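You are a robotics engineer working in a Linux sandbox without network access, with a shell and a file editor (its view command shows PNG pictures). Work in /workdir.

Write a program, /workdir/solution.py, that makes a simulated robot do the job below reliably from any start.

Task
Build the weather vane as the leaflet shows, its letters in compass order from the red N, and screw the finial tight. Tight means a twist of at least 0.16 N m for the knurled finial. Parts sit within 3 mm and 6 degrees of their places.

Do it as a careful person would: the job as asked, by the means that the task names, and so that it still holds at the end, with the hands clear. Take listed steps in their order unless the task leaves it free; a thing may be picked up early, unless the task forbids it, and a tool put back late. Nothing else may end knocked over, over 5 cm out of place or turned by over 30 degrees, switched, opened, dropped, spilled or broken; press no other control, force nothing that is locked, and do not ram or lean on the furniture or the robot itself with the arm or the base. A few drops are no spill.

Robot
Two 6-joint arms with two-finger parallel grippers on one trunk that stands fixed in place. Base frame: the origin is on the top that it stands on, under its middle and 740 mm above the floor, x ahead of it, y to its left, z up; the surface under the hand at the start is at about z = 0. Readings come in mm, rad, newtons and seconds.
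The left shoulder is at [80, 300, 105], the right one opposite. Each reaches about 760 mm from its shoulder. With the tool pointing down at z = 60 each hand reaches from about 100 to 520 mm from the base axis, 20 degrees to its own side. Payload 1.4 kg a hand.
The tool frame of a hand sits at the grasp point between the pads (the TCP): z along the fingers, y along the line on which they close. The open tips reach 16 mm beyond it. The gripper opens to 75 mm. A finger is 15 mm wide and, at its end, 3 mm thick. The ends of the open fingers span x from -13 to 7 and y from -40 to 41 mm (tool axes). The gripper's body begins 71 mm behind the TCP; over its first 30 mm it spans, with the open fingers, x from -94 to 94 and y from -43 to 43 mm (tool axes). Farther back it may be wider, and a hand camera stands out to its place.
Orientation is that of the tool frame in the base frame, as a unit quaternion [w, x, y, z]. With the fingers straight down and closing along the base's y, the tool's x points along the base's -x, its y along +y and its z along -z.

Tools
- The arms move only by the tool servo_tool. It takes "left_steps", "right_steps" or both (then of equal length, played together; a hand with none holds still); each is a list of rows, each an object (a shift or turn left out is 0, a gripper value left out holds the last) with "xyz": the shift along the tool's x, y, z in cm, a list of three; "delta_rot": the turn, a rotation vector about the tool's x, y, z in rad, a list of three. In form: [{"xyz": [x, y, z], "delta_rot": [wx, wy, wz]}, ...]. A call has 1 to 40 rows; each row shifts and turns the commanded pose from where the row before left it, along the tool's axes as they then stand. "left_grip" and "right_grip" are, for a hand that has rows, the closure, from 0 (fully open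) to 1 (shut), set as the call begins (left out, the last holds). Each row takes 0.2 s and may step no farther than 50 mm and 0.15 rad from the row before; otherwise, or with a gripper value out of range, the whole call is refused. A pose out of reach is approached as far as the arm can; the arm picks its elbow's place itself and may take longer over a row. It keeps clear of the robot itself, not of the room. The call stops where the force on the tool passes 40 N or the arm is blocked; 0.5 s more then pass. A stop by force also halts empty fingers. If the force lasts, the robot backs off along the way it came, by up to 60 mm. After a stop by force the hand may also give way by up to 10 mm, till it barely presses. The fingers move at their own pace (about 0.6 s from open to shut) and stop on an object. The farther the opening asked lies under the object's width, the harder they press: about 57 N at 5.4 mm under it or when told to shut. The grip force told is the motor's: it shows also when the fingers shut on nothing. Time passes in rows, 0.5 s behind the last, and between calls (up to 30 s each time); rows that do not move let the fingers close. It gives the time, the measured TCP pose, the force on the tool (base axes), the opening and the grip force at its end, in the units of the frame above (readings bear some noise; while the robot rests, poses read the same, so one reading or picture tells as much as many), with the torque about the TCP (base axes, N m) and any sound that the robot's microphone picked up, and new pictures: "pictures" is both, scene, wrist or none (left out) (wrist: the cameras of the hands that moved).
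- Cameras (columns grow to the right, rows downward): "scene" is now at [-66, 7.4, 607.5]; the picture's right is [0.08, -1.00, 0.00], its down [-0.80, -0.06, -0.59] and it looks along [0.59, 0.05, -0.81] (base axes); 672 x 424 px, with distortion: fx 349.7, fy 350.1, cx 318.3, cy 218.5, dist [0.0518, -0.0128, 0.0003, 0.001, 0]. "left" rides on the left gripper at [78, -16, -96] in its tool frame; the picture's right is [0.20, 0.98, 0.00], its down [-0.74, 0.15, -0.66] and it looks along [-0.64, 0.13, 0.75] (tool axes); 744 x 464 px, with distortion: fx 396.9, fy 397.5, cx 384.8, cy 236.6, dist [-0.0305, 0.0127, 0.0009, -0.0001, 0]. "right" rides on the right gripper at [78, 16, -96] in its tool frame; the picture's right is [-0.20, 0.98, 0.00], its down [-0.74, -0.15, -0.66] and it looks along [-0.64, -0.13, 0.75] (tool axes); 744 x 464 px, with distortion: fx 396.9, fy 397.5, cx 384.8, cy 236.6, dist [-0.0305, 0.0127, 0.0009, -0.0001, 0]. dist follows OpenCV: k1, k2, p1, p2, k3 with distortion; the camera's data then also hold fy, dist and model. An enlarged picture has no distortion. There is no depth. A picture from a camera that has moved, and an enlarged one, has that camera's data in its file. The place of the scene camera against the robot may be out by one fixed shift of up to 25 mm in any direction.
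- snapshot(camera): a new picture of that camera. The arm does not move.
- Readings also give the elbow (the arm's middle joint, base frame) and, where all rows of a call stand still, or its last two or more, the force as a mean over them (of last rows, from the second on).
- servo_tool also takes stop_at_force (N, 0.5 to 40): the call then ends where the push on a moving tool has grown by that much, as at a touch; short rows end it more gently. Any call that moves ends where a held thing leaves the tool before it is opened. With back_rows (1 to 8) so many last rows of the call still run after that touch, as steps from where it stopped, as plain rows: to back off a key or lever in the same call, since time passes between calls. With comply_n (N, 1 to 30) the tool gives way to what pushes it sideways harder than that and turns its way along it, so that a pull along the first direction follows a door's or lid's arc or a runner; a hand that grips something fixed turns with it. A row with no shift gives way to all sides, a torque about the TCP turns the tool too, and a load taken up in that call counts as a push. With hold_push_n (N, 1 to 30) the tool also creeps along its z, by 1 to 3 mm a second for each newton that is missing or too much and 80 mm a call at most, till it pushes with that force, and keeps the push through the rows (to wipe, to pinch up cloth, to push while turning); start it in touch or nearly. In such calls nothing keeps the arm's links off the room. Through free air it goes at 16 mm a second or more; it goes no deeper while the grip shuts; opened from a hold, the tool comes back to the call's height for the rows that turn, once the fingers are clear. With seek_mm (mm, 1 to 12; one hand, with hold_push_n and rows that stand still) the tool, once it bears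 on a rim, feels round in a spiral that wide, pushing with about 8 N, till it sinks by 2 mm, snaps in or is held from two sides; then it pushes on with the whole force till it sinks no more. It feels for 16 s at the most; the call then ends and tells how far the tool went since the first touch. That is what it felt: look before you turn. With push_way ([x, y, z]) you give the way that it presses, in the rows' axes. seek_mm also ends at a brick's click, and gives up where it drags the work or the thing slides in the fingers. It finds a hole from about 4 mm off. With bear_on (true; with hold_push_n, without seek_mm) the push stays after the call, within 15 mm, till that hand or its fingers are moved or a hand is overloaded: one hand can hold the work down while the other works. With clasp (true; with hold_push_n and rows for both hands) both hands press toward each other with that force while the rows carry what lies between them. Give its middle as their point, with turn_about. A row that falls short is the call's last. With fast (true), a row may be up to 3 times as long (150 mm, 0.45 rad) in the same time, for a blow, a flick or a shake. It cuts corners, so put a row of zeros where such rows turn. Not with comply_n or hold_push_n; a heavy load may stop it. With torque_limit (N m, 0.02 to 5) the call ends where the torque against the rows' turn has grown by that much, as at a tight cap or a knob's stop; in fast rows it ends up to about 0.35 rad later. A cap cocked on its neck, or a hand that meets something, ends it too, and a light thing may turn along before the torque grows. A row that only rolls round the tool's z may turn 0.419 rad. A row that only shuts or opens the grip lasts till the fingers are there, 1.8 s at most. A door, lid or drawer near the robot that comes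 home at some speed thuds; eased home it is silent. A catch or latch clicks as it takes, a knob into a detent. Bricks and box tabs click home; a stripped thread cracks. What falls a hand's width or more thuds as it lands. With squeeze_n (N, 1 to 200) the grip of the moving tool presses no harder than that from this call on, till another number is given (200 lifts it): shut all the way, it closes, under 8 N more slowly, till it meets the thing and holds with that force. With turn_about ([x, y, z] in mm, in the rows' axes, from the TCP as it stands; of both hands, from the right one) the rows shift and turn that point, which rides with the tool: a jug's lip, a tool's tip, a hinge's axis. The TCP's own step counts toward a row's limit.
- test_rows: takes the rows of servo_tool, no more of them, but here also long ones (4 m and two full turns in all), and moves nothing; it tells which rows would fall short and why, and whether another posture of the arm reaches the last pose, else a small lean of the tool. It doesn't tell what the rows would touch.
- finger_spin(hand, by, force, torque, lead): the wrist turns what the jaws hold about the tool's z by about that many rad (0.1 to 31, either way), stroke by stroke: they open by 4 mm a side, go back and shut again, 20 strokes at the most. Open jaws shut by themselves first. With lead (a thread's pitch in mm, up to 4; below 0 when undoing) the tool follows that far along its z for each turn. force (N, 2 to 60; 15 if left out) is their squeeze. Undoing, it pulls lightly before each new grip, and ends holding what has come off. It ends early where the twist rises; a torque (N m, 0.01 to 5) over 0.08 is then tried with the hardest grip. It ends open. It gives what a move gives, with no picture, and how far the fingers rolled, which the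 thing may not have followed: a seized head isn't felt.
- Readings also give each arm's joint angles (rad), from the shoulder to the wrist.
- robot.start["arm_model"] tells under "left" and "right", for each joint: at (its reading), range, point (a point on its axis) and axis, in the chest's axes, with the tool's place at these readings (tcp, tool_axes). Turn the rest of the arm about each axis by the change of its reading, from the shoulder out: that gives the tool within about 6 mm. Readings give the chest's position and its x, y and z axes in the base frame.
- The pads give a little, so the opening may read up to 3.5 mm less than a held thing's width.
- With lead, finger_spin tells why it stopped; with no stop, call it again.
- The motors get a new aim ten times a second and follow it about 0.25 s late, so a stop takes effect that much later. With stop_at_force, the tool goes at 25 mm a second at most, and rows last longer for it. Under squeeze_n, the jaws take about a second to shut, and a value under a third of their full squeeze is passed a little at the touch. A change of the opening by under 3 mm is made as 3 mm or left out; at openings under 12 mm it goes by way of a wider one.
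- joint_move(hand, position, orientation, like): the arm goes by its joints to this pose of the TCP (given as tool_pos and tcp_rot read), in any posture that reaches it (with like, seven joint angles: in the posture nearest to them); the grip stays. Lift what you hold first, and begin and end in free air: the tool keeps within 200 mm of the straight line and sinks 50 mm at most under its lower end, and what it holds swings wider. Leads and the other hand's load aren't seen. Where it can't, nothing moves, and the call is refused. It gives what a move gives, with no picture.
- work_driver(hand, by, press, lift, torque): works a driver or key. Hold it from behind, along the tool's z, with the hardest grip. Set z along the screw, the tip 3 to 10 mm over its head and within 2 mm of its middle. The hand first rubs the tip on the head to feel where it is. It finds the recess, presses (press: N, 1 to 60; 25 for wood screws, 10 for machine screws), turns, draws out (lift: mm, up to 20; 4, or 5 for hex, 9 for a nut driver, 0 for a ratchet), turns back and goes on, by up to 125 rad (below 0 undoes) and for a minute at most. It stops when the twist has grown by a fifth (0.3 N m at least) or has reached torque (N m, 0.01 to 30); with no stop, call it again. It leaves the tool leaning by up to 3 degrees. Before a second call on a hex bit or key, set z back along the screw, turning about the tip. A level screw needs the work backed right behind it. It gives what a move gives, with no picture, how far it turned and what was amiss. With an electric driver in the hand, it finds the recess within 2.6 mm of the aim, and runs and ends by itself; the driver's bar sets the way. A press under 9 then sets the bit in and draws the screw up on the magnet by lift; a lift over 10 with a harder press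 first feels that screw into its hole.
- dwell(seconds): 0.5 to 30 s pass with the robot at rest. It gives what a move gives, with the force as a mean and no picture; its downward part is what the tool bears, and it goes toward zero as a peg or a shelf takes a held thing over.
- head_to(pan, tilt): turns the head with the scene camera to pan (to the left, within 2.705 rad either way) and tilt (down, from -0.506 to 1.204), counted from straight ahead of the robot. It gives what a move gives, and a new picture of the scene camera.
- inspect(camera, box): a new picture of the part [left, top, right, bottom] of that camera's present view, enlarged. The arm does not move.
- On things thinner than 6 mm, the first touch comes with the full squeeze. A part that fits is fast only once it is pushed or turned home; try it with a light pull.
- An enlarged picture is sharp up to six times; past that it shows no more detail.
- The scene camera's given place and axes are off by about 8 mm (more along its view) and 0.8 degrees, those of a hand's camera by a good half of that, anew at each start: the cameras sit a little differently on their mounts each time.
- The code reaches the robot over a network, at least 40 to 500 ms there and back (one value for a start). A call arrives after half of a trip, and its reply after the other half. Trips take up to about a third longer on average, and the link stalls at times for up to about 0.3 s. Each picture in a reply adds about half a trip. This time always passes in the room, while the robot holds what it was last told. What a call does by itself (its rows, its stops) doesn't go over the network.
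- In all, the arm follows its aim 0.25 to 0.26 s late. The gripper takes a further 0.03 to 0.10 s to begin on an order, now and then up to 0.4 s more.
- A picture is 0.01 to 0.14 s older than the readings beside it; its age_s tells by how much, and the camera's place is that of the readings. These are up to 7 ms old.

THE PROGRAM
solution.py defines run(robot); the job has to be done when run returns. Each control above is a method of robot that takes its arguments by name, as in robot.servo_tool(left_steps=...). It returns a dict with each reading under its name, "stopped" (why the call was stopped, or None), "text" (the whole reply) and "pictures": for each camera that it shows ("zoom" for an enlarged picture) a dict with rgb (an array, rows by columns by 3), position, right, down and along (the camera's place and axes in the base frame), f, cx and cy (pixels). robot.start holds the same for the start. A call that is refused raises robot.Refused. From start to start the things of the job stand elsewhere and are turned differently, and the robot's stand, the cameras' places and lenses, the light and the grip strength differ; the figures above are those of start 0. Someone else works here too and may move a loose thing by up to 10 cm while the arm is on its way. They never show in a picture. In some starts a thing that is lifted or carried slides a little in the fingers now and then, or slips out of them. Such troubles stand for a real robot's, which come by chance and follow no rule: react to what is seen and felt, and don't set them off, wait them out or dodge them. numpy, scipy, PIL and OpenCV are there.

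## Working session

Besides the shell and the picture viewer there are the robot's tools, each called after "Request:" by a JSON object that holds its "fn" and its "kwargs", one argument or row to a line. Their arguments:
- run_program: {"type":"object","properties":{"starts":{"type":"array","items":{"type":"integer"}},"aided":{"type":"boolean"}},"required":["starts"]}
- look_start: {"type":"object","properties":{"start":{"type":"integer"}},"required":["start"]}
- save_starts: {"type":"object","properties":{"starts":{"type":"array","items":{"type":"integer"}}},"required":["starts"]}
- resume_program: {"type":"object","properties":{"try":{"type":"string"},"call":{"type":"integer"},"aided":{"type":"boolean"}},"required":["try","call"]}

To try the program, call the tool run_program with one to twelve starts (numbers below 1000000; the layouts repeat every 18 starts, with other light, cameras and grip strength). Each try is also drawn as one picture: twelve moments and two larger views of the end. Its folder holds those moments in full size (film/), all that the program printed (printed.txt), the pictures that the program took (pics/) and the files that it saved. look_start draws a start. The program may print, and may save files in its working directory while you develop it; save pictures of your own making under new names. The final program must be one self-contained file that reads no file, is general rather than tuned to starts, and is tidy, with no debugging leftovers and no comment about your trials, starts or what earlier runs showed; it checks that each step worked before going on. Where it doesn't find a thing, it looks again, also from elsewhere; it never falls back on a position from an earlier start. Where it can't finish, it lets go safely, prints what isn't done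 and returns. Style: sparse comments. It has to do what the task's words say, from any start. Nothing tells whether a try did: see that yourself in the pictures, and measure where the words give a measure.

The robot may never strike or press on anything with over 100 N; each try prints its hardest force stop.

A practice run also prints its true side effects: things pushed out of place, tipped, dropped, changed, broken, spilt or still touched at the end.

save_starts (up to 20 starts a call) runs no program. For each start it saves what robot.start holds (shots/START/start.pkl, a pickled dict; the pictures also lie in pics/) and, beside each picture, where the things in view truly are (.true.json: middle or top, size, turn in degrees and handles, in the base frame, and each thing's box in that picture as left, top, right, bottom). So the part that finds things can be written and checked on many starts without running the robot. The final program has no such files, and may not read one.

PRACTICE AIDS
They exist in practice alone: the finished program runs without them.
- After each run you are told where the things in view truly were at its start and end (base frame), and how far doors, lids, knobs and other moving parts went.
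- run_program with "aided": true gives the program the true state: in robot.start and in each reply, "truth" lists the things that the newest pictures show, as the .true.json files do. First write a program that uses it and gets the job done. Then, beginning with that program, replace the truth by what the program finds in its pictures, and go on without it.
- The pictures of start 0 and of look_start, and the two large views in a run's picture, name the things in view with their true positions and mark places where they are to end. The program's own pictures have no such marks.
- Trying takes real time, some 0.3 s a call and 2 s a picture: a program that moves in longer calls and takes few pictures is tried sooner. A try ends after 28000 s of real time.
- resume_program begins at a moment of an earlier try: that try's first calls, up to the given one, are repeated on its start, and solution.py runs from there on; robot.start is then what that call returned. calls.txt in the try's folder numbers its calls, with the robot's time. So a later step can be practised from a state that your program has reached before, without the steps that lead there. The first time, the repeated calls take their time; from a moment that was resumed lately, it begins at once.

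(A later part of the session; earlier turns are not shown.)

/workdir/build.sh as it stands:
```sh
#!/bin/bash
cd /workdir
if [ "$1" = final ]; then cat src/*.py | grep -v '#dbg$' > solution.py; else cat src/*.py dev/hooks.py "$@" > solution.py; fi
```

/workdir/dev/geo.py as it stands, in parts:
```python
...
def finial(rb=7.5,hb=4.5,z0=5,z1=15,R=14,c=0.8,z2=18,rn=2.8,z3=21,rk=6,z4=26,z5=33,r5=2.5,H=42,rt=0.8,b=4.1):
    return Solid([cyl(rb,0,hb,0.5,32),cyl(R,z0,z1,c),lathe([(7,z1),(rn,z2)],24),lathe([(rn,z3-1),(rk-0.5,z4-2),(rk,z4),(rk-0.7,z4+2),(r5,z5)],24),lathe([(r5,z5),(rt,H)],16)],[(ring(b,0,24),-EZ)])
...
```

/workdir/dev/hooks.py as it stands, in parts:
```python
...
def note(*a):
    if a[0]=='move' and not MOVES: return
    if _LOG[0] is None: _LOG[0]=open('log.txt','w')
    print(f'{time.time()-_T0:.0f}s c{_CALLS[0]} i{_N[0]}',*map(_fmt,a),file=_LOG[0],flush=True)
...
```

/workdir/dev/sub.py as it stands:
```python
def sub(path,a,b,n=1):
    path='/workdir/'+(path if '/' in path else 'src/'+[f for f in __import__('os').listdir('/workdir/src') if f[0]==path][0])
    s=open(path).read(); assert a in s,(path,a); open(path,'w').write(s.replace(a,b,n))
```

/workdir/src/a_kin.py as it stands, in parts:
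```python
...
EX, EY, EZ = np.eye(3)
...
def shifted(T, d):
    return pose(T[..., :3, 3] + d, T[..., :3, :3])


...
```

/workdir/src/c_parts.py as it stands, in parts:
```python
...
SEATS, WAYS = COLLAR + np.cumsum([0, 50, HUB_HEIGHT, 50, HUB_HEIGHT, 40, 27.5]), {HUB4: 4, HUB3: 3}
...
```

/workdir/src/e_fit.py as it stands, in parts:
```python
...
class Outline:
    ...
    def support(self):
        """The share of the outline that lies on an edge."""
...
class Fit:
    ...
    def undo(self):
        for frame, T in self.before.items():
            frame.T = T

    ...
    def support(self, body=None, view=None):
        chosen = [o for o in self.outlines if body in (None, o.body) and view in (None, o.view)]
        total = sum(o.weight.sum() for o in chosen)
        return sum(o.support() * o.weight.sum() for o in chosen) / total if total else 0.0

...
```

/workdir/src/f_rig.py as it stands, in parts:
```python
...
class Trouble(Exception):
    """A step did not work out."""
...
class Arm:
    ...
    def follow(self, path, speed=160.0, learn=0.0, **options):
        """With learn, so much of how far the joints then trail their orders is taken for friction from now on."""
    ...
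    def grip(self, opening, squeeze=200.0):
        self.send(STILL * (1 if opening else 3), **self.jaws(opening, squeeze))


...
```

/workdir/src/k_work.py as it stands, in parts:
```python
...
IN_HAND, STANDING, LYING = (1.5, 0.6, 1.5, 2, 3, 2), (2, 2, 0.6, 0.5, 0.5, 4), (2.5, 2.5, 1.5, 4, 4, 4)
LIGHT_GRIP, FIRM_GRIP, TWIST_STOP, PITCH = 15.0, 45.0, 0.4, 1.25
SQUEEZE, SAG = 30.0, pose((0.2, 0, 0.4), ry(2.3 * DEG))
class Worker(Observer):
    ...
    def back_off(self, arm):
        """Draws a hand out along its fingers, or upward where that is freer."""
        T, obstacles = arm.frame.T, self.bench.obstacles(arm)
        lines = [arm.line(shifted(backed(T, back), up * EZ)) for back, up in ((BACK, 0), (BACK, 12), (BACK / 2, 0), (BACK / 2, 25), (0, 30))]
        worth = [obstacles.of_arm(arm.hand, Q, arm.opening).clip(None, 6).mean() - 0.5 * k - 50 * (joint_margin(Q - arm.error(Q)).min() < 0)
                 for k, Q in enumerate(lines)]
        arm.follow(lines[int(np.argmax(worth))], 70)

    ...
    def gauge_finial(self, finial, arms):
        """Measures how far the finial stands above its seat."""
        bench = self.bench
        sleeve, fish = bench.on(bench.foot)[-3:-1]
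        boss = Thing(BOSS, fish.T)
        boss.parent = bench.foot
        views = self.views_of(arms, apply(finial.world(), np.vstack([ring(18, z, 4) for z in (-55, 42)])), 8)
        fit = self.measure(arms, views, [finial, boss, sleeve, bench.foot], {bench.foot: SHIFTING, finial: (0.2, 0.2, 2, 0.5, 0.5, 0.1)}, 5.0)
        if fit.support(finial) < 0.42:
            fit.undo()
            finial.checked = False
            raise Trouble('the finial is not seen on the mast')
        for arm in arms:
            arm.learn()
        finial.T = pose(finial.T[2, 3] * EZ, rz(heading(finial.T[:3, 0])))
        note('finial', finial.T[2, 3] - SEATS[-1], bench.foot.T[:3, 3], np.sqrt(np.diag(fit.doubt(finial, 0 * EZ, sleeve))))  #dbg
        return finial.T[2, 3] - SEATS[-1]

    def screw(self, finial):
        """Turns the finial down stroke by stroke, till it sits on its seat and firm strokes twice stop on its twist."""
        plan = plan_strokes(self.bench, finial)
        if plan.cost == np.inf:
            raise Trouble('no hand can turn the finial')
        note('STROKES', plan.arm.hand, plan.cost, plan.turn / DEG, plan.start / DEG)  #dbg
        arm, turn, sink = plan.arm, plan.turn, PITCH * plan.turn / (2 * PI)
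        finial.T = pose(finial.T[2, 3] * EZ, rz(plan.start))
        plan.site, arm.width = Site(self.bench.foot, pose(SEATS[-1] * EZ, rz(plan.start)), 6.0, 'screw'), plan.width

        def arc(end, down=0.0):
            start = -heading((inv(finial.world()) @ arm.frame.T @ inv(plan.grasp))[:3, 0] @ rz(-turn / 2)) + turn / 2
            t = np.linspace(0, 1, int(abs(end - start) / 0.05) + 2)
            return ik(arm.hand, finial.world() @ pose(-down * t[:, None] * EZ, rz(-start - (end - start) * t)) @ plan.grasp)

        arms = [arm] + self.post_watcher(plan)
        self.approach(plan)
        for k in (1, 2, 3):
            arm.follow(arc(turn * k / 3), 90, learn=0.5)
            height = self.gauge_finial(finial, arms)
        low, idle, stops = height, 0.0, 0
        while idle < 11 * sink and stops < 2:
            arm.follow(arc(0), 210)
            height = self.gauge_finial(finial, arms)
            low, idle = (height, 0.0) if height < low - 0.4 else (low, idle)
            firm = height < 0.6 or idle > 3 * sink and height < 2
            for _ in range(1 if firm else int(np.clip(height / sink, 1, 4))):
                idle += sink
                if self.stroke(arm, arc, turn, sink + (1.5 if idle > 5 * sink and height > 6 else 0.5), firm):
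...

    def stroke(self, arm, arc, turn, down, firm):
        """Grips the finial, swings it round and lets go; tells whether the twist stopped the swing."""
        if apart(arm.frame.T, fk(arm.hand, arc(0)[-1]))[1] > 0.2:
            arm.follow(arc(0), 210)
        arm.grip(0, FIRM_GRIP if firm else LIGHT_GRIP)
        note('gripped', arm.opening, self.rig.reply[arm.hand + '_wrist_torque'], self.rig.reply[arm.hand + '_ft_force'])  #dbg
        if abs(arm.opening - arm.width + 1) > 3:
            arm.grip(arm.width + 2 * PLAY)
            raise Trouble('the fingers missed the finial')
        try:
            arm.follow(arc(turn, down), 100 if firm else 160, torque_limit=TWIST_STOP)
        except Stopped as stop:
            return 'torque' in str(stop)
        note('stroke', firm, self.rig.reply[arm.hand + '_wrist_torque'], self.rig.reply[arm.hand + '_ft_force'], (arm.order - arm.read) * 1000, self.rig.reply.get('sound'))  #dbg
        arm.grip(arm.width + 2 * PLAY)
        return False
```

```bash
cd /workdir; grep -v -E "measure|gripped|locate" runs/025_start4/log.txt | cut -c1-200; cat /tmp/p2.txt
```

```text
0s c1046 i0 CHECKPOINT 1046
0s c1046 i0 STROKES right 10.9 78 414
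0s c1046 i0 post left 0 5.04 149.6
10s c1056 i4 pick miss [-1.55 -0.59 1.33]
14s c1061 i5 finial 7.57 [519.6 -133.3 0] [0.16 0.11 0.6]
18s c1065 i6 finial 7.17 [519.4 -133.3 0] [0.17 0.12 0.59]
23s c1069 i7 finial 7.26 [519.2 -133.2 0] [0.17 0.13 0.59]
28s c1073 i8 finial 7.11 [519.5 -133.3 0] [0.15 0.14 0.31]
36s c1075 i8 stroke False (0 0.11 0.1) (-5.7 -5.5 -0.3) [-0.58 2.73 14.4 -4.43 14 9.84] None
47s c1079 i8 stroke False (-0.06 0.02 0.1) (-6.1 -3.9 0.8) [-3.92 2.95 23.2 -13.2 11.2 9.51] None
57s c1083 i8 stroke False (-0.07 0.07 0.09) (-6.7 -5.5 0.3) [-3.96 16.9 -4.49 10.7 9.42 15.4] None
68s c1087 i8 stroke False (-0.09 0.06 0.12) (-2.9 -3.7 -0.4) [-2.32 17.8 -2.87 10.9 14.2 18.1] None
73s c1092 i9 finial 6.01 [519.4 -133.2 0] [0.15 0.13 0.29]
81s c1094 i9 stroke False (-0.07 -0.05 0.1) (-5.8 -4.9 -0.1) [-3.56 -3.29 40.8 -28.2 14.7 4.86] None
91s c1098 i9 stroke False (-0.12 0.08 0.08) (-5.8 -4.8 -0.5) [-1.54 6.93 20.5 -8.12 14.7 11.9] None
100s c1102 i9 stroke False (0.1 -0.08 0.1) (-8.3 -6.8 -0.6) [-3.52 4.27 22.9 -9.86 11.7 10.9] None
111s c1106 i9 stroke False (-0.01 0.07 0.08) (-5.9 -4.7 -0.2) [-1.23 4.18 23.5 -10.4 15.7 12.2] None
116s c1111 i10 finial 4.99 [519.7 -133.3 0] [0.15 0.13 0.28]
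122s c1113 i10 stroke False (0.02 -0.04 0.12) (-6.6 -4.9 -0.2) [-3.73 -0.81 35.7 -24.9 17.4 9.74] None
133s c1117 i10 stroke False (0.06 -0.08 0.09) (-6.8 -5.5 0.5) [-3.77 -0.95 35.4 -23.2 14.6 8.67] None
143s c1121 i10 stroke False (-0.01 -0.05 0.06) (-7 -5.8 -0.3) [-3.24 2.41 30.3 -17.4 15.7 15.2] None
153s c1125 i10 stroke False (0.05 0.01 0.09) (-7.4 -5.4 0.3) [-3.78 -2.63 42.5 -27.9 13.3 9.7] None
159s c1130 i11 finial 3.81 [519.8 -133.3 0] [0.15 0.13 0.26]
168s c1132 i11 stroke False (0 0 0.11) (-7.1 -5.5 0.3) [-2.99 0.71 35.4 -23.6 18.9 14.5] None
181s c1136 i11 stroke False (0.04 0 0.1) (-7.6 -6 -0.2) [-2.57 -7.04 47.3 -32.7 16.9 5.96] None
193s c1140 i11 stroke False (-0.05 0.01 0.13) (-2.1 -2.1 -0.2) [-2.29 12.5 16 -10.8 24.1 18.3] None
205s c1144 i11 stroke False (-0.03 0.08 0.13) (-6.6 -4.9 -0.7) [-0.89 6.15 24.6 -16.2 24.9 17.6] None
212s c1149 i12 finial 2.77 [519.5 -133.3 0] [0.16 0.13 0.24]
219s c1151 i12 stroke False (0.01 0.01 0.11) (-6.1 -5.1 0.5) [-0.75 8.08 22.4 -13.8 23 15.8] None
231s c1155 i12 stroke False (-0.02 0.07 0.1) (-6.7 -4.9 0.2) [-2 2.72 33.6 -22.4 20.3 18.6] None
243s c1159 i12 stroke False (0 0.04 0.13) (-6.6 -5 0) [-2.19 1.15 37.2 -23.5 18.2 11.4] None
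255s c1163 i12 stroke False (0.01 0.04 0.1) (-7.3 -4.7 0.4) [-1.7 10.8 15.2 -7.87 18.5 16.9] None
262s c1168 i13 finial 1.63 [520.1 -133.4 0] [0.15 0.13 0.24]
269s c1170 i13 stroke False (-0.03 0.02 0.1) (-7.6 -5.3 -0.5) [-1.15 11.8 13.4 -7.74 22.8 19.4] None
280s c1174 i13 stroke False (-0.03 0.02 0.13) (-5.3 -3.9 0) [0.64 5.81 27.3 -16.4 25.1 16.3] None
291s c1178 i13 stroke False (-0.03 -0.01 0.12) (-6.5 -5.4 1) [-0.31 5.87 23.5 -14 22.7 15.3] None
301s c1182 i13 stroke False (0 0.04 0.13) (-6.2 -4.4 0.3) [-0.91 16.4 5.34 -1.71 24.4 18.7] None
307s c1187 i14 finial 0.56 [519.8 -133.3 0] [0.15 0.13 0.24]
316s c1189 i14 stroke True (0.01 0.02 0.09) (-7.3 -5 -0.7) [1.82 15.3 9.32 -2.15 27.8 19.4] None
323s c1194 i15 finial 0.3 [519.7 -133.3 0] [0.16 0.13 0.23]
333s c1196 i15 stroke True (0.06 0.13 0.1) (-7.8 -5 0.4) [1.05 16.9 5.63 2.69 25.6 18.7] None
339s c1201 i16 finial 0.07 [519.6 -133.3 0] [0.15 0.13 0.23]
351s c1203 i16 stroke True (0.14 0.05 0.58) (-5.5 -6.2 -0.2) [4.28 9.3 18.4 -6.9 44.2 46] None
357s c1208 i17 finial -0.17 [519.6 -133.3 0] [0.16 0.13 0.23]
371s c1210 i17 stroke True (0.12 -0.05 0.56) (-5.9 -7.2 -0.2) [7.76 19.5 -7.56 28.2 33.5 46.5] None
377s c1215 i18 finial -0.19 [519.5 -133.3 0] [0.16 0.12 0.23]
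391s c1217 i18 stroke True (0.07 -0.02 0.65) (-5.5 -6.4 -0.8) [6.19 20.3 -8.77 24.3 37.2 44] None
399s c1222 i19 finial -0.18 [518.5 -133 0] [0.16 0.12 0.23]
414s c1224 i19 stroke True (0.16 -0.02 0.7) (-5.5 -6.6 -0.4) [4.88 13.7 2.81 13.7 33.6 43.7] None
421s c1229 i20 finial -0.09 [518 -132.9 0] [0.16 0.12 0.23]
434s c1231 i20 stroke True (0.12 0.14 0.66) (-1.6 -4.2 1.2) [6.9 15.5 -0.02 16.9 36.9 45.7] None
440s c1236 i21 finial -0.15 [517.6 -132.8 0] [0.16 0.12 0.23]
453s c1238 i21 stroke True (0.1 0.01 0.65) (-4.7 -6.7 0.1) [9.06 15.6 -8.11 28 34 41.9] None
460s c1243 i22 finial -0.13 [517.1 -132.8 0] [0.15 0.13 0.23]
473s c1245 i22 stroke True (0.1 -0.01 0.69) (-4.5 -6.7 -0.9) [7.74 14.4 1.15 19.4 35.4 46.5] None
479s c1250 i23 finial -0.16 [517.1 -132.8 0] [0.15 0.12 0.24]
490s c1258 i24 finial -0.14 [517 -132.8 0] [0.15 0.13 0.23]
511s c1266 i25 finial -0.09 [517.2 -131.5 0] [0.16 0.12 0.22]
531s c1274 i26 finial -0.07 [517.6 -130.5 0] [0.16 0.13 0.23]
549s c1281 i27 finial -1.17 [516.4 -131.3 0] [0.18 0.16 0.66]
550s c1282 i27 TROUBLE the finial is not tight and stands -1.2 mm above its seat
564s c1297 i27 turn four-way hub -8.11 340.5 -171.2
566s c1297 i27 turn three-way hub -8.11 219.2 -56.5
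566s c1297 i27 turn fish pointer -5.82 58.7 -29.6
567s c1297 i27 review cup rack 0.74 True 1
567s c1297 i27 review letter rack 0.82 True 1
567s c1297 i28 CHECKPOINT 1297
567s c1297 i28 STROKES right 12.9 96 432
567s c1297 i28 post left 14 5.2 81
581s c1309 i33 pick miss [-0.62 0.09 -0.02]
585s c1314 i34 finial -0.11 [517.2 -125.1 0] [0.16 0.13 0.21]
588s c1318 i35 finial -0.18 [517.2 -125.1 0] [0.18 0.15 0.26]
593s c1322 i36 finial -0.44 [517.6 -125.2 0] [0.16 0.15 0.61]
598s c1326 i37 finial -0.4 [517.2 -124.9 0] [0.14 0.12 0.2]
625s c1329 i37 stroke True (0.11 0.03 0.41) (-6.4 -7 -0.3) [8.1 26.9 -22.8 10.1 31 34.9] None
633s c1334 i38 finial -2.29 [513.1 -123.5 0] [0.18 0.16 0.58]
650s c1337 i38 stroke True (0.06 0.06 0.37) (-4.8 -6.9 0.6) [12.4 34.2 -36 36.3 27.6 45.3] None
658s c1342 i39 finial -2.35 [510.8 -122.6 0] [0.16 0.14 0.56]
675s c1345 i39 stroke True (-0.06 0.1 0.66) (-2.6 -7.4 0.8) [17.7 25.1 -33.2 38.3 25.5 58.1] None
683s c1350 i40 finial -2.53 [508.6 -123.1 0] [0.16 0.15 0.57]
698s c1353 i40 stroke True (0.13 -0.03 0.6) (-4.1 -6.8 0.2) [13.9 33.3 -37.2 37.1 37.2 54.5] None
705s c1358 i41 finial -1.52 [506.3 -122.4 0] [0.15 0.14 0.26]
725s c1361 i41 stroke True (-0.05 0.05 0.31) (-6 -2.2 0.2) [-11.5 35.2 -41.7 79.9 88.1 34] None
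732s c1366 i42 TROUBLE the finial is not seen on the mast
746s c1382 i42 turn four-way hub -60.8 499.6 -128.6
747s c1382 i42 turn three-way hub 58.4 200.3 -50.6
747s c1382 i42 turn fish pointer -60.8 184.9 -24.4
748s c1382 i42 review cup rack 0.74 True 1
748s c1382 i42 review letter rack 0.83 True 1
748s c1382 i42 review finial 0.8 True 0
748s c1382 i43 CHECKPOINT 1382
748s c1382 i43 STROKES right 15.2 60 414
748s c1382 i43 post left 15 5.67 119.4
763s c1397 i49 pick miss [1.33 -1.04 0.35]
766s c1402 i50 finial -0.2 [519.3 -95.7 0] [0.17 0.12 0.23]
769s c1406 i51 finial -0.14 [518.9 -95.6 0] [0.17 0.13 0.45]
772s c1410 i52 finial -0.26 [518.7 -95.8 0] [0.17 0.13 0.62]
776s c1414 i53 finial -0.2 [518.6 -95.6 0] [0.16 0.14 0.24]
787s c1422 i54 finial -0.05 [518.3 -96.2 0] [0.16 0.14 0.24]
799s c1424 i54 stroke True (0.08 -0.08 0.33) (-6.1 -7 -0.7) [9.7 24.2 -19.4 4.62 26.3 33.7] None
805s c1429 i55 finial -1.6 [513.5 -96.9 0] [0.17 0.14 0.47]
816s c1431 i55 stroke True (0.02 0.01 0.42) (-4.8 -6.6 0) [8.71 28 -24.7 18.2 31.7 42.9] None
821s c1436 i56 finial -3.06 [509.5 -95.6 0] [0.17 0.14 0.62]
830s c1438 i56 stroke True (0.08 0.01 0.56) (-4.1 -6.4 0.3) [12.2 29.4 -27.2 30.9 32.5 50.2] None
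835s c1443 i57 finial -3.1 [508.4 -95.2 0] [0.16 0.15 0.61]
845s c1445 i57 stroke True (0.21 0.04 0.6) (-4.3 -7.3 0) [9.53 28.5 -30 29.8 27.8 46.5] None
850s c1450 i58 finial -3.42 [507.7 -94.7 0] [0.16 0.14 0.61]
860s c1452 i58 stroke True (0.09 0.06 0.63) (-4.3 -6.3 0.9) [11.7 32.1 -31.3 28.2 37.6 56.1] None
865s c1457 i59 finial -3.69 [507 -94.5 0] [0.16 0.14 0.61]
874s c1459 i59 stroke True (0.1 0.04 0.66) (-5.6 -7.2 -0.1) [10.6 32.8 -31.8 30.4 36.3 57.9] None
879s c1464 i60 finial -3.66 [506.2 -93.9 0] [0.16 0.14 0.61]
888s c1466 i60 stroke True (0.15 0.07 0.6) (-5.5 -6.7 -0.9) [8.99 29.9 -24.2 20.3 30.2 46.1] None
893s c1471 i61 finial -3.86 [505 -93.8 0] [0.16 0.14 0.61]
903s c1473 i61 stroke True (0.12 0.01 0.46) (-6.2 -6.6 0.9) [7.57 28.4 -19.3 10.5 23.7 33.3] None
909s c1478 i62 finial -4.27 [503.4 -94 0] [0.16 0.15 0.61]
919s c1480 i62 stroke True (0.08 -0.04 0.35) (-6.1 -6.6 0.2) [6.74 31.2 -20.9 16.8 22.6 34.4] None
924s c1485 i63 finial -4.32 [502.2 -94 0] [0.16 0.15 0.61]
933s c1487 i63 stroke True (0.09 -0.03 0.38) (-5.9 -6.2 -0.1) [6.91 25 -13.4 6.68 26.8 36.7] None
938s c1492 i64 finial -4.3 [501.6 -93.9 0] [0.16 0.14 0.61]
946s c1494 i64 stroke True (0.06 -0.03 0.33) (-6.2 -6.3 -0.8) [6.47 36.2 -33.8 29.4 22.9 38] None
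951s c1499 i65 finial -4.15 [501 -93.6 0] [0.16 0.14 0.61]
961s c1501 i65 stroke True (0.08 0.02 0.35) (-5.2 -5.3 0.1) [6.69 33.1 -31.1 23.9 24.4 38] None
966s c1506 i66 finial -4.23 [500.3 -93.4 0] [0.16 0.14 0.61]
975s c1508 i66 stroke True (0.09 0 0.38) (-5.7 -5.7 -0.2) [7.61 24 -13.4 12.6 23.1 36.8] None
979s c1513 i67 finial -4.31 [499.9 -93.2 0] [0.16 0.14 0.61]
988s c1515 i67 stroke True (0.09 -0.03 0.39) (-5.2 -6.7 0.9) [8.24 26.3 -16.8 15.5 24.2 38.2] None
993s c1520 i68 finial -4.4 [499.5 -93.2 0] [0.16 0.14 0.61]
1002s c1522 i68 stroke True (0.06 0.01 0.39) (-4.5 -6.2 1.2) [7.24 31 -28 27.4 22.9 41.1] None
1007s c1527 i69 finial -4.23 [499 -92.8 0] [0.16 0.14 0.62]
1016s c1529 i69 stroke True (0.07 -0.05 0.39) (-5 -6.9 0.9) [8.55 31.7 -29.6 27 25.8 40.3] None
1021s c1534 i70 finial -4 [498.8 -92.8 0] [0.16 0.14 0.61]
1031s c1536 i70 stroke True (0.02 0.01 0.39) (-4.4 -6.7 -0.3) [8.22 31.8 -28.8 27.9 25.6 42] None
1036s c1541 i71 finial -4.28 [497.8 -92.5 0] [0.16 0.15 0.61]
1046s c1543 i71 stroke True (0.06 -0.02 0.39) (-5.9 -6.3 0.5) [9.2 28 -21.9 24.1 27.7 46.7] None
1051s c1548 i72 finial -4.17 [497.5 -92.3 0] [0.16 0.15 0.61]
1060s c1550 i72 stroke True (0.16 0.03 0.51) (-4.3 -6.4 0.2) [9.12 24.7 -17 19.3 27 44.4] None
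1063s c1554 i73 finial -3.14 [495.5 -91.8 0] [0.17 0.13 0.63]
1063s c1555 i73 TROUBLE the finial is not tight and stands -3.1 mm above its seat
1077s c1570 i73 turn four-way hub -42.5 397.4 -162.1
1078s c1570 i73 turn three-way hub 79 284.6 -56.6
1078s c1570 i73 turn fish pointer -37.9 229.1 -26.5
1079s c1570 i73 review cup rack 0.74 True 1
1079s c1570 i73 review letter rack 0.8 True 1
1079s c1570 i74 CHECKPOINT 1570
1079s c1570 i74 STROKES right 18.3 48 60
1079s c1570 i74 post left 17 5.07 156.1
1093s c1585 i80 pick miss [0.03 -0.11 0.05]
1096s c1590 i81 finial -1.17 [491.7 -91.2 0] [0.16 0.14 0.28]
1098s c1594 i82 finial -1.42 [491.9 -91.2 0] [0.17 0.12 0.27]
1101s c1598 i83 finial -0.83 [491.8 -91.2 0] [0.18 0.12 0.28]
1104s c1602 i84 finial -0.25 [491.5 -91.2 0] [0.15 0.15 0.28]
1112s c1610 i85 finial 0.07 [490.8 -91 0] [0.15 0.13 0.22]
1118s c1617 i86 finial 0.01 [490.7 -91.1 0] [0.15 0.14 0.25]
1130s c1633 i86 turn four-way hub 1.05 477.9 -163.7
1131s c1633 i86 turn three-way hub -1.24 262.2 -59.6
1132s c1633 i86 turn fish pointer -1.24 210.8 -24.4
1132s c1633 i86 review cup rack 0.75 True 1
1132s c1633 i86 review letter rack 0.81 True 1
1132s c1633 i86 review north letter 0.77 True 1
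1133s c1633 i86 review west letter 0.75 True 1
1133s c1633 i86 review east letter 0.59 True 0.86
1133s c1633 i86 review south letter 0.59 True 0.9
1133s c1633 i86 review wind cup 0.44 False 0
1133s c1633 i86 review wind cup 0.84 True 1
1133s c1633 i86 review wind cup 0.77 True 0.94
1133s c1633 i87 None
1133s c1633 i87 END (nort west east sout long long four fish bras fini wind thre wind wind) 2673
0 [395.  93.] 10s lonR7 >fouR24 fouR10 easL4 T60/120(6) T60/60(2) wesL4 T90/90(2) norL4 T-70/-105(2) T-45/-45(2) souL4 lonL3h14 thrL6 winR6 winL9 T-60/-60(5) winR9 braL15h13 fisR9 finR13 | l 9.5 90deg lean50
1 [381.  16.] 6s lonR7 fouR10 easL4 T60/120(5) T60/60(2) wesL4 T90/90(2) norL4 T-80/-120(2) T-30/-30(2) souL4 lonL3h14 thrR5 winR7 T60/60(5) winL9 NONE:wind  braR2 fisL14 finL6 | l 9.7 90deg lean50
2 [220.  79.] 9s lonL7 fouR10 wesL3 norL5 souL8 easL9 lonL3h14 >thrR13 thrR6 winR10 winL12 T-60/-60(7) winR13 braR2 >fisR31 fisR8 >finL20 finR4 | r 9.5 90deg lean50
3 [336.  31.] 9s lonR7 >fouR17 fouL9 wesL6 T-75/-75(6) norL4 T68/135(3) T60/60(2) souL4 easL6 lonL3h14 thrL13 winR10 winL11 T-50/-75(5) T-30/-30(5) winR11 braL2 fisR12 - | l 9.5 90deg lean50
5 [342.  32.] 8s lonL7 fouR10 easL2 norL5 souL5 T-75/-75(2) wesL4 lonL3h14 thrL7 winR8 T-45/-45(5) winR9 >winR15 T-75/-150(7) T-75/-75(5) winR8 braL6 fisR7 >finR12 finR4 | l 9.5 96deg lean50
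6 [235. -16.] 15s lonR7 fouR10 souL2 T-30/-30(5) easL2 T-70/-105(2) T-30/-30(6) norL2 T-60/-90(2) wesR5 lonR3h14 thrR6 >braR14 T45/45(5) winR12 >winR21 winL9 >winR28 T80/120(6) T45/45(6) winL9 braR2 >fisR14 fisR3 finR7 | l 9.7 96deg lean50
7 [ 376. -103.] 6s lonR7 fouR10 souL3 T30/30(2) wesL4 norL6 T-105/-105(2) easL4 lonR3h14 thrL6 winR4 T-70/-105(5) winR11 NONE:wind  braR2 fisR5 finR10 | r 9.5 90deg lean50
8 [291.  97.] 16s lonL7 >fouL18 fouL9 easL7 wesL5 norL6 T-38/-75(2) T-45/-45(2) souL5 lonR3h14 >thrL13 thrR5 winR10 >winR16 T-60/-120(5) T-60/-60(8) winR7 T-70/-105(5) >braL14 T-30/-30(5) winR13 braL2 fisR7 finL5 | r 10.1 84deg lean50
9 [154.  72.] 20s lonR7 fouR10 easL4 T68/135(8) T75/75(6) wesL4 T75/75(17) norL4 T-52/-105(2) T-30/-60(10) T-30/-30(3) souL5 lonR3h14 thrR6 T45/45(5) winL11 >winR16 T30/30(7) winR8 >winR17 >winR16 T-52/-105(11) T-60/-60(8) winR10 braR2 fisR16 >finR19 finR6 | l 12.1 72deg lean50
10 [195.  18.] 13s lonR7 >fouL17 fouL10 souL1 T30/30(6) wesL1 T60/90(2) T30/30(3) norL2 T60/90(2) T30/30(3) easL1 lonL3h14 thrR5 winL10 T-30/-30(5) winR9 T-20/-30(5) winL12 braR4 NONE:fish  >finR12 finR4 | r 9.7 90deg lean50
11 [356.  38.] 16s lonL7 fouR10 easL6 T68/135(5) T60/60(2) wesL5 T90/90(3) norL5 T-80/-120(2) T-45/-45(2) souL4 lonL3h14 thrR8 winR8 >braL14 >fisR15 >winR16 T-80/-120(5) winR9 >winR17 T105/105(9) winL9 braL2 fisL3 finR9 | l 9.6 90deg lean50
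12 [184. 118.] 9s lonR7 >fouL17 fouR9 easL6 norL6 T45/45(6) souL5 T105/105(12) wesL4 lonR3h14 thrR5 T40/60(5) T15/15(5) winR11 >winR23 T-70/-105(5) T-30/-30(8) winR7 NONE:wind  braR2 fisR4 finR4 | r 10.0 96deg lean50
13 [307. 105.] 12s lonR7 fouR11h53 souL8 wesL10 T52/105(6) easL10 T75/75(2) norL5 lonL3h14 >thrR12 thrL5 winR7 T-70/-105(5) T-22/-45(5) winR9 >winR16 T-120/-120(8) winR8 braR2 fisR10 NONE:finia | l 10.1 84deg lean50
14 [ 251. -113.] 9s lonL7 fouR14h67 wesL5 souL5 norL5 T-82/-165(4) T-90/-90(6) easL3 lonL3h14 thrL6 T-45/-45(5) winR4 winR10 winR15 braR5 fisR4 >finL15 finL4 | l 10.1 84deg lean50
15 [550. -86.] 23s lonR8 >fisR18 fouR13 easL1 T70/105(2) T30/30(2) souL2 T60/90(2) wesR5 T90/135(2) T45/45(2) norL3 >lonL9 lonR6 >thrR22 thrR12 winR10 >winR15 T-50/-75(5) winR8 >winR20 T-45/-135(9) T-90/-90(6) winR9 braR8 fisR6 finL4 | r 15.5 60deg lean55
16 [139. 137.] 18s lonR7 >fouL17 fouR9 easL4 T50/150(6) T23/105(11) T0/75(inf) wesL4 T60/90(9) norL7 T-70/-105(9) T-45/-45(2) souL4 lonR3h14 >thrL13 thrR5 T40/60(5) T0/15(inf) winR9 >winR18 T0/-105(inf) winR8 NONE:wind  braR2 fisR14 >finR20 finR7 | r 13.5 60deg lean50
17 [242.  -8.] 12s lonR7 fouL10 norL4 easL5 T30/30(2) souL5 T90/90(6) wesL4 lonR3h14 thrR5 T30/30(5) winR8 T-60/-60(6) winR9 >winR18 T70/105(6) winL11 braR2 fisR15h26 >finR19 finR4 | l 9.5 90deg lean50
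```

```bash
cd /workdir; grep -E "gripped|STOP|stroke" runs/025_start4/log.txt | sed -n '39,66p;100,120p' | cut -c1-230; cat runs/025_start4/printed.txt | tail -3
```

```text
249s c1162 i12 gripped 26.8 (-0.02 -0.2 0) (-9 -0.6 -0.4)
255s c1163 i12 stroke False (0.01 0.04 0.1) (-7.3 -4.7 0.4) [-1.7 10.8 15.2 -7.87 18.5 16.9] None
264s c1169 i13 gripped 27.4 (-0.1 0 -0.03) (0.9 0.5 3.2)
269s c1170 i13 stroke False (-0.03 0.02 0.1) (-7.6 -5.3 -0.5) [-1.15 11.8 13.4 -7.74 22.8 19.4] None
275s c1173 i13 gripped 27 (0 -0.05 -0.02) (-2.5 0.7 -0.3)
280s c1174 i13 stroke False (-0.03 0.02 0.13) (-5.3 -3.9 0) [0.64 5.81 27.3 -16.4 25.1 16.3] None
285s c1177 i13 gripped 27.3 (0.02 -0.04 -0.01) (-7.8 1.3 0.5)
291s c1178 i13 stroke False (-0.03 -0.01 0.12) (-6.5 -5.4 1) [-0.31 5.87 23.5 -14 22.7 15.3] None
296s c1181 i13 gripped 27.1 (-0.05 -0.17 -0.07) (-8.9 0.9 -1)
301s c1182 i13 stroke False (0 0.04 0.13) (-6.2 -4.4 0.3) [-0.91 16.4 5.34 -1.71 24.4 18.7] None
309s c1188 i14 gripped 26.6 (-0.03 -0.08 -0.07) (-9.2 1 0.3)
316s c1189 i14 stroke True (0.01 0.02 0.09) (-7.3 -5 -0.7) [1.82 15.3 9.32 -2.15 27.8 19.4] None
324s c1195 i15 gripped 27 (0.01 -0.1 -0.05) (-5.9 0.3 -0.2)
333s c1196 i15 stroke True (0.06 0.13 0.1) (-7.8 -5 0.4) [1.05 16.9 5.63 2.69 25.6 18.7] None
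340s c1202 i16 gripped 26.4 (0 -0.25 -0.02) (-9 0.2 0.1)
351s c1203 i16 stroke True (0.14 0.05 0.58) (-5.5 -6.2 -0.2) [4.28 9.3 18.4 -6.9 44.2 46] None
359s c1209 i17 gripped 26.8 (-0.01 -0.12 -0.07) (-7.3 1.2 -0.1)
371s c1210 i17 stroke True (0.12 -0.05 0.56) (-5.9 -7.2 -0.2) [7.76 19.5 -7.56 28.2 33.5 46.5] None
379s c1216 i18 gripped 26.8 (-0.03 -0.06 -0.06) (-3.1 -0.4 0.2)
391s c1217 i18 stroke True (0.07 -0.02 0.65) (-5.5 -6.4 -0.8) [6.19 20.3 -8.77 24.3 37.2 44] None
401s c1223 i19 gripped 27 (-0.09 -0.28 -0.13) (-4.6 -0.8 -0.2)
414s c1224 i19 stroke True (0.16 -0.02 0.7) (-5.5 -6.6 -0.4) [4.88 13.7 2.81 13.7 33.6 43.7] None
424s c1230 i20 gripped 27 (-0.02 -0.17 -0.09) (-4 0.8 -0.5)
434s c1231 i20 stroke True (0.12 0.14 0.66) (-1.6 -4.2 1.2) [6.9 15.5 -0.02 16.9 36.9 45.7] None
442s c1237 i21 gripped 27.1 (-0.03 -0.09 -0.12) (-9.2 0.5 -0.4)
453s c1238 i21 stroke True (0.1 0.01 0.65) (-4.7 -6.7 0.1) [9.06 15.6 -8.11 28 34 41.9] None
462s c1244 i22 gripped 27 (0 -0.12 0) (-6.6 0.6 -0.1)
473s c1245 i22 stroke True (0.1 -0.01 0.69) (-4.5 -6.7 -0.9) [7.74 14.4 1.15 19.4 35.4 46.5] None
888s c1466 i60 stroke True (0.15 0.07 0.6) (-5.5 -6.7 -0.9) [8.99 29.9 -24.2 20.3 30.2 46.1] None
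895s c1472 i61 gripped 26.7 (-0.04 -0.12 0.02) (-5.1 -1.2 -0.7)
903s c1473 i61 stroke True (0.12 0.01 0.46) (-6.2 -6.6 0.9) [7.57 28.4 -19.3 10.5 23.7 33.3] None
911s c1479 i62 gripped 26.6 (-0.06 -0.23 -0.11) (-5 0.3 0.4)
919s c1480 i62 stroke True (0.08 -0.04 0.35) (-6.1 -6.6 0.2) [6.74 31.2 -20.9 16.8 22.6 34.4] None
925s c1486 i63 gripped 26.7 (-0.03 -0.16 -0.18) (-5 0.1 -0.2)
933s c1487 i63 stroke True (0.09 -0.03 0.38) (-5.9 -6.2 -0.1) [6.91 25 -13.4 6.68 26.8 36.7] None
939s c1493 i64 gripped 26.8 (-0.05 -0.17 -0.1) (-5.2 1.3 -0.5)
946s c1494 i64 stroke True (0.06 -0.03 0.33) (-6.2 -6.3 -0.8) [6.47 36.2 -33.8 29.4 22.9 38] None
952s c1500 i65 gripped 26.8 (-0.04 -0.13 -0.08) (-4.8 -0.5 0.2)
961s c1501 i65 stroke True (0.08 0.02 0.35) (-5.2 -5.3 0.1) [6.69 33.1 -31.1 23.9 24.4 38] None
967s c1507 i66 gripped 26.8 (-0.05 -0.18 -0.15) (-5.7 -0.3 -0.6)
975s c1508 i66 stroke True (0.09 0 0.38) (-5.7 -5.7 -0.2) [7.61 24 -13.4 12.6 23.1 36.8] None
980s c1514 i67 gripped 26.8 (-0.03 -0.2 -0.19) (-5.2 -0.1 -0.4)
988s c1515 i67 stroke True (0.09 -0.03 0.39) (-5.2 -6.7 0.9) [8.24 26.3 -16.8 15.5 24.2 38.2] None
995s c1521 i68 gripped 27 (-0.08 -0.15 -0.14) (-6.4 -0.1 0.3)
1002s c1522 i68 stroke True (0.06 0.01 0.39) (-4.5 -6.2 1.2) [7.24 31 -28 27.4 22.9 41.1] None
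1008s c1528 i69 gripped 27.1 (-0.02 -0.25 -0.14) (-9 -0.1 -0.5)
1016s c1529 i69 stroke True (0.07 -0.05 0.39) (-5 -6.9 0.9) [8.55 31.7 -29.6 27 25.8 40.3] None
1023s c1535 i70 gripped 27.1 (0.01 -0.17 -0.1) (-6.2 -0.6 0.8)
1031s c1536 i70 stroke True (0.02 0.01 0.39) (-4.4 -6.7 -0.3) [8.22 31.8 -28.8 27.9 25.6 42] None
```

```bash
cd /workdir; cat > /tmp/ed.py <<'EOF'
exec(open('/workdir/dev/sub.py').read())
s=open('/workdir/src/k_work.py').read()
i=s.index("        low, idle, stops = height, 0.0, 0"); j=s.index("    def stroke(self")
s=s[:i]+'''        low, idle, checks, before = height, 0, 0, np.inf
        while idle < 12 and checks < len(TWISTS):
            arm.follow(arc(0), 210)
            height = self.gauge_finial(finial, arms)
            low, idle = (height, 0) if height < low - 0.4 else (low, idle)
            if height < 0.6 or idle > 3 and height < 2:
                swing = min(turn, 0.6) if checks else turn
                stopped = self.stroke(arm, arc, swing, 0.5, FIRM_GRIP, TWISTS[checks])
                checks, before, idle = checks + (stopped or height > before - sink / 4), height, idle + 1
                continue
            for _ in range(int(np.clip(height / sink, 1, 4))):
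                idle += 1
                if self.stroke(arm, arc, turn, sink + (1.5 if idle > 5 and height > 6 else 0.5), LIGHT_GRIP, TWISTS[1]):
                    break
                finial.T = shifted(finial.T, -sink * EZ)
        self.back_off(arm)
        if checks < len(TWISTS):
            raise Trouble(f'the finial stays {height:.1f} mm above its seat')

'''+s[j:]
s=s.replace('def stroke(self, arm, arc, turn, down, firm):','def stroke(self, arm, arc, turn, down, squeeze, twist):')
s=s.replace("arm.grip(0, FIRM_GRIP if firm else LIGHT_GRIP)","arm.grip(0, squeeze)")
s=s.replace("100 if firm else 160, torque_limit=TWIST_STOP)","160 if squeeze == LIGHT_GRIP else 100, torque_limit=twist)")
s=s.replace("note('stroke', firm,","note('stroke', squeeze,")
s=s.replace("LIGHT_GRIP, FIRM_GRIP, TWIST_STOP, PITCH = 15.0, 45.0, 0.4, 1.25","LIGHT_GRIP, FIRM_GRIP, TWISTS, PITCH = 15.0, 36.0, (0.25, 0.29, 0.32, 0.32), 1.25")
s=s.replace("till it sits on its seat and firm strokes twice stop on its twist","till firm strokes at its seat stop on the twist or take it no farther")
s=s.replace("""        if fit.support(finial) < 0.42:
            fit.undo()""","""        if fit.support(finial) < 0.42 or finial.T[2, 3] < SEATS[-1] - 1.5:
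            fit.undo()""")
open('/workdir/src/k_work.py','w').write(s)
EOF
python /tmp/ed.py; ./build.sh; python -c "import solution"
```

```text
(no output)
```

Request:
{"fn": "run_program", "kwargs": {
  "starts": [0,2]
}}

```text
start 0: the program ran to its end; ended at 838 s after 576 calls; force stops 0; side effects: none; picture: runs/026_start0/film.png
truly, at the start (base frame, mm): weather vane foot middle [394.0, 93.0, 126.0], turned 110.0 degrees; long sleeve middle [373.0, 213.0, 25.0], turned 117.0 degrees; four-way hub middle [595.0, 72.0, 11.0], turned 19.0 degrees; north letter middle [393.0, 380.0, 44.0], turned 67.0 degrees; east letter middle [275.0, 430.0, 44.0], turned 67.0 degrees; south letter middle [452.0, 356.0, 44.0], turned 67.0 degrees; west letter middle [334.0, 405.0, 44.0], turned 67.0 degrees; long sleeve middle [152.0, 165.0, 25.0], turned -125.0 degrees; three-way hub middle [186.0, 92.0, 11.0], turned -77.0 degrees; wind cup middle [329.0, -304.0, 9.0], turned -79.0 degrees; wind cup middle [266.0, -49.0, 9.0], turned -25.0 degrees; wind cup middle [476.0, -160.0, 29.0], turned -133.0 degrees; brass sleeve middle [518.0, 103.0, 20.0], turned -14.0 degrees; copper fish pointer middle [524.0, -289.0, 16.0], turned 171.0 degrees; knurled finial middle [109.0, -124.0, 14.0], turned 162.0 degrees; letter rack middle [356.0, 375.0, 16.0], turned 67.0 degrees
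truly, at the end (base frame, mm): weather vane foot middle [394.0, 93.0, 126.0], turned 110.0 degrees; long sleeve middle [393.0, 93.0, 55.0], turned 91.0 degrees; four-way hub middle [394.0, 93.0, 91.0], turned -168.0 degrees; north letter middle [407.0, 33.0, 112.0], turned -78.0 degrees; east letter middle [334.0, 79.0, 114.0], turned -168.0 degrees; south letter middle [452.0, 356.0, 44.0], turned 67.0 degrees; west letter middle [453.0, 105.0, 115.0], turned 12.0 degrees; long sleeve middle [152.0, 165.0, 25.0], turned -125.0 degrees; three-way hub middle [186.0, 92.0, 11.0], turned -77.0 degrees; wind cup middle [329.0, -304.0, 9.0], turned -79.0 degrees; wind cup middle [266.0, -49.0, 9.0], turned -25.0 degrees; wind cup middle [476.0, -160.0, 29.0], turned -133.0 degrees; brass sleeve middle [518.0, 103.0, 20.0], turned -14.0 degrees; copper fish pointer middle [524.0, -289.0, 16.0], turned 171.0 degrees; knurled finial middle [109.0, -124.0, 14.0], turned 162.0 degrees; amber gift box middle [180.0, -950.0, 11.0], turned -10.0 degrees
Stopped: the east letter is not where it was seen.
Not fitted: long sleeve, three-way hub, brass sleeve, fish pointer, finial, east letter, south letter, wind cup, wind cup, wind cup - the finial is not tight.

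start 2: the program ran to its end; ended at 564 s after 484 calls; force stops 0; side effects: none; picture: runs/026_start2/film.png
truly, at the start (base frame, mm): weather vane foot middle [220.0, 79.0, 126.0], turned 122.0 degrees; long sleeve middle [249.0, -65.0, 25.0], turned 91.0 degrees; four-way hub middle [562.0, 59.0, 11.0], turned 18.0 degrees; north letter middle [371.0, 322.0, 44.0], turned 89.0 degrees; east letter middle [243.0, 324.0, 44.0], turned 89.0 degrees; south letter middle [435.0, 321.0, 44.0], turned 89.0 degrees; west letter middle [307.0, 323.0, 44.0], turned 89.0 degrees; long sleeve middle [410.0, 140.0, 25.0], turned -177.0 degrees; three-way hub middle [231.0, -359.0, 11.0], turned -49.0 degrees; wind cup middle [243.0, -160.0, 9.0], turned 57.0 degrees; wind cup middle [407.0, -31.0, 9.0], turned -142.0 degrees; wind cup middle [360.0, -206.0, 29.0], turned -99.0 degrees; brass sleeve middle [325.0, -49.0, 20.0], turned 81.0 degrees; copper fish pointer middle [525.0, -214.0, 16.0], turned 73.0 degrees; knurled finial middle [376.0, 183.0, 14.0], turned 3.0 degrees; letter rack middle [338.0, 303.0, 16.0], turned 89.0 degrees
truly, at the end (base frame, mm): weather vane foot middle [220.0, 79.0, 126.0], turned 122.0 degrees; long sleeve middle [219.0, 80.0, 55.0], turned -177.0 degrees; four-way hub middle [220.0, 79.0, 91.0], turned 122.0 degrees; north letter middle [271.0, 112.0, 112.0], turned 32.0 degrees; east letter middle [246.0, 323.0, 44.0], turned 89.0 degrees; south letter middle [438.0, 321.0, 44.0], turned 89.0 degrees; west letter middle [191.0, 132.0, 114.0], turned 119.0 degrees; long sleeve middle [410.0, 140.0, 25.0], turned -177.0 degrees; three-way hub middle [231.0, -359.0, 11.0], turned -49.0 degrees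; wind cup middle [243.0, -160.0, 9.0], turned 57.0 degrees; wind cup middle [407.0, -31.0, 9.0], turned -142.0 degrees; wind cup middle [360.0, -206.0, 29.0], turned -99.0 degrees; brass sleeve middle [325.0, -49.0, 20.0], turned 81.0 degrees; copper fish pointer middle [525.0, -214.0, 16.0], turned 73.0 degrees; knurled finial middle [376.0, 183.0, 14.0], turned 3.0 degrees
Stopped: the left arm finds no free way.
Not fitted: long sleeve, three-way hub, brass sleeve, fish pointer, finial, east letter, south letter, wind cup, wind cup, wind cup - the finial is not tight.
```

```bash
cd /workdir; ls -la --time-style=full-iso runs/026*/ck30.pkl runs/026*/survey.pkl; for d in runs/026*; do echo $d; grep -E "PLAN|TROUBLE|END|STOP|Error" $d/log.txt | cut -c1-150; done
```

```text
-rw-r--r-- 1 agent agent    5986 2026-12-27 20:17:38.458969348 +0000 runs/026_start0/ck30.pkl
-rw-r--r-- 1 agent agent 2166373 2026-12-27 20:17:08.144676904 +0000 runs/026_start0/survey.pkl
-rw-r--r-- 1 agent agent    5986 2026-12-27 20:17:32.055664863 +0000 runs/026_start2/ck30.pkl
-rw-r--r-- 1 agent agent 2087989 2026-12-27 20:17:06.350266532 +0000 runs/026_start2/survey.pkl
runs/026_start0
47s c30 i1 PLAN long sleeve left slide 7.39 18 0 0
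100s c83 i16 PLAN four-way hub right lay 23.8 14.6 0 0
125s c108 i24 PLAN four-way hub left slide 9.6 14.6 0 0
191s c179 i44 TROUBLE the four-way hub does not go in
286s c272 i71 PLAN east letter left peg 4.32 6 0 0
325s c312 i88 PLAN north letter left peg 8.23 6 0 -75
346s c328 i93 PLAN west letter left peg 7.5 6 0 -60
365s c344 i98 PLAN west letter left peg 3.99 6 0 0
409s c388 i111 PLAN north letter left peg 6.83 6 0 30
431s c404 i116 PLAN north letter left peg 4.2 6 0 0
479s c453 i130 PLAN south letter left peg 8.95 6 0 -120
510s c477 i137 PLAN south letter left peg 7.46 6 0 -30
516s c481 i139 TROUBLE the north letter is not where it was
529s c497 i140 PLAN south letter left peg 7.31 6 0 -30
543s c510 i145 TROUBLE the east letter is not where it was
561s c527 i148 TROUBLE the east letter is not where it was seen
575s c543 i151 TROUBLE the east letter is not where it was seen
591s c559 i154 TROUBLE the east letter is not where it was seen
609s c575 i157 TROUBLE the east letter is not where it was seen
612s c576 i157 END the east letter is not where it was seen 838.3
runs/026_start2
42s c30 i1 PLAN long sleeve left slide 7.39 18 0 0
53s c35 i3 TROUBLE the long sleeve is not where it was
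70s c52 i6 PLAN long sleeve right slide 6.8 18 0 0
133s c135 i34 TROUBLE the long sleeve does not go in
198s c204 i53 PLAN four-way hub right slide 9.49 14.6 0 0
241s c252 i69 PLAN west letter left peg 3.41 6 0 0
286s c311 i86 PLAN north letter left peg 4.24 6 0 0
346s c380 i117 PLAN east letter left peg 8.71 6 0 165
371s c396 i122 PLAN east letter left peg 6.79 6 0 75
377s c400 i124 TROUBLE the north letter is not where it was
393s c416 i125 PLAN east letter left peg 8.28 6 0 135
395s c416 i125 TROUBLE the left arm finds no free way
405s c429 i126 PLAN east letter left peg 8.26 6 0 135
413s c434 i128 TROUBLE the west letter is not where it was
426s c450 i129 PLAN east letter left peg 8.29 6 0 135
429s c450 i129 TROUBLE the left arm finds no free way
439s c463 i130 PLAN east letter left peg 8.26 6 0 135
446s c468 i132 TROUBLE the west letter is not where it was
459s c484 i133 PLAN east letter left peg 8.31 6 0 135
462s c484 i133 TROUBLE the left arm finds no free way
462s c484 i133 END the left arm finds no free way 562.1
```

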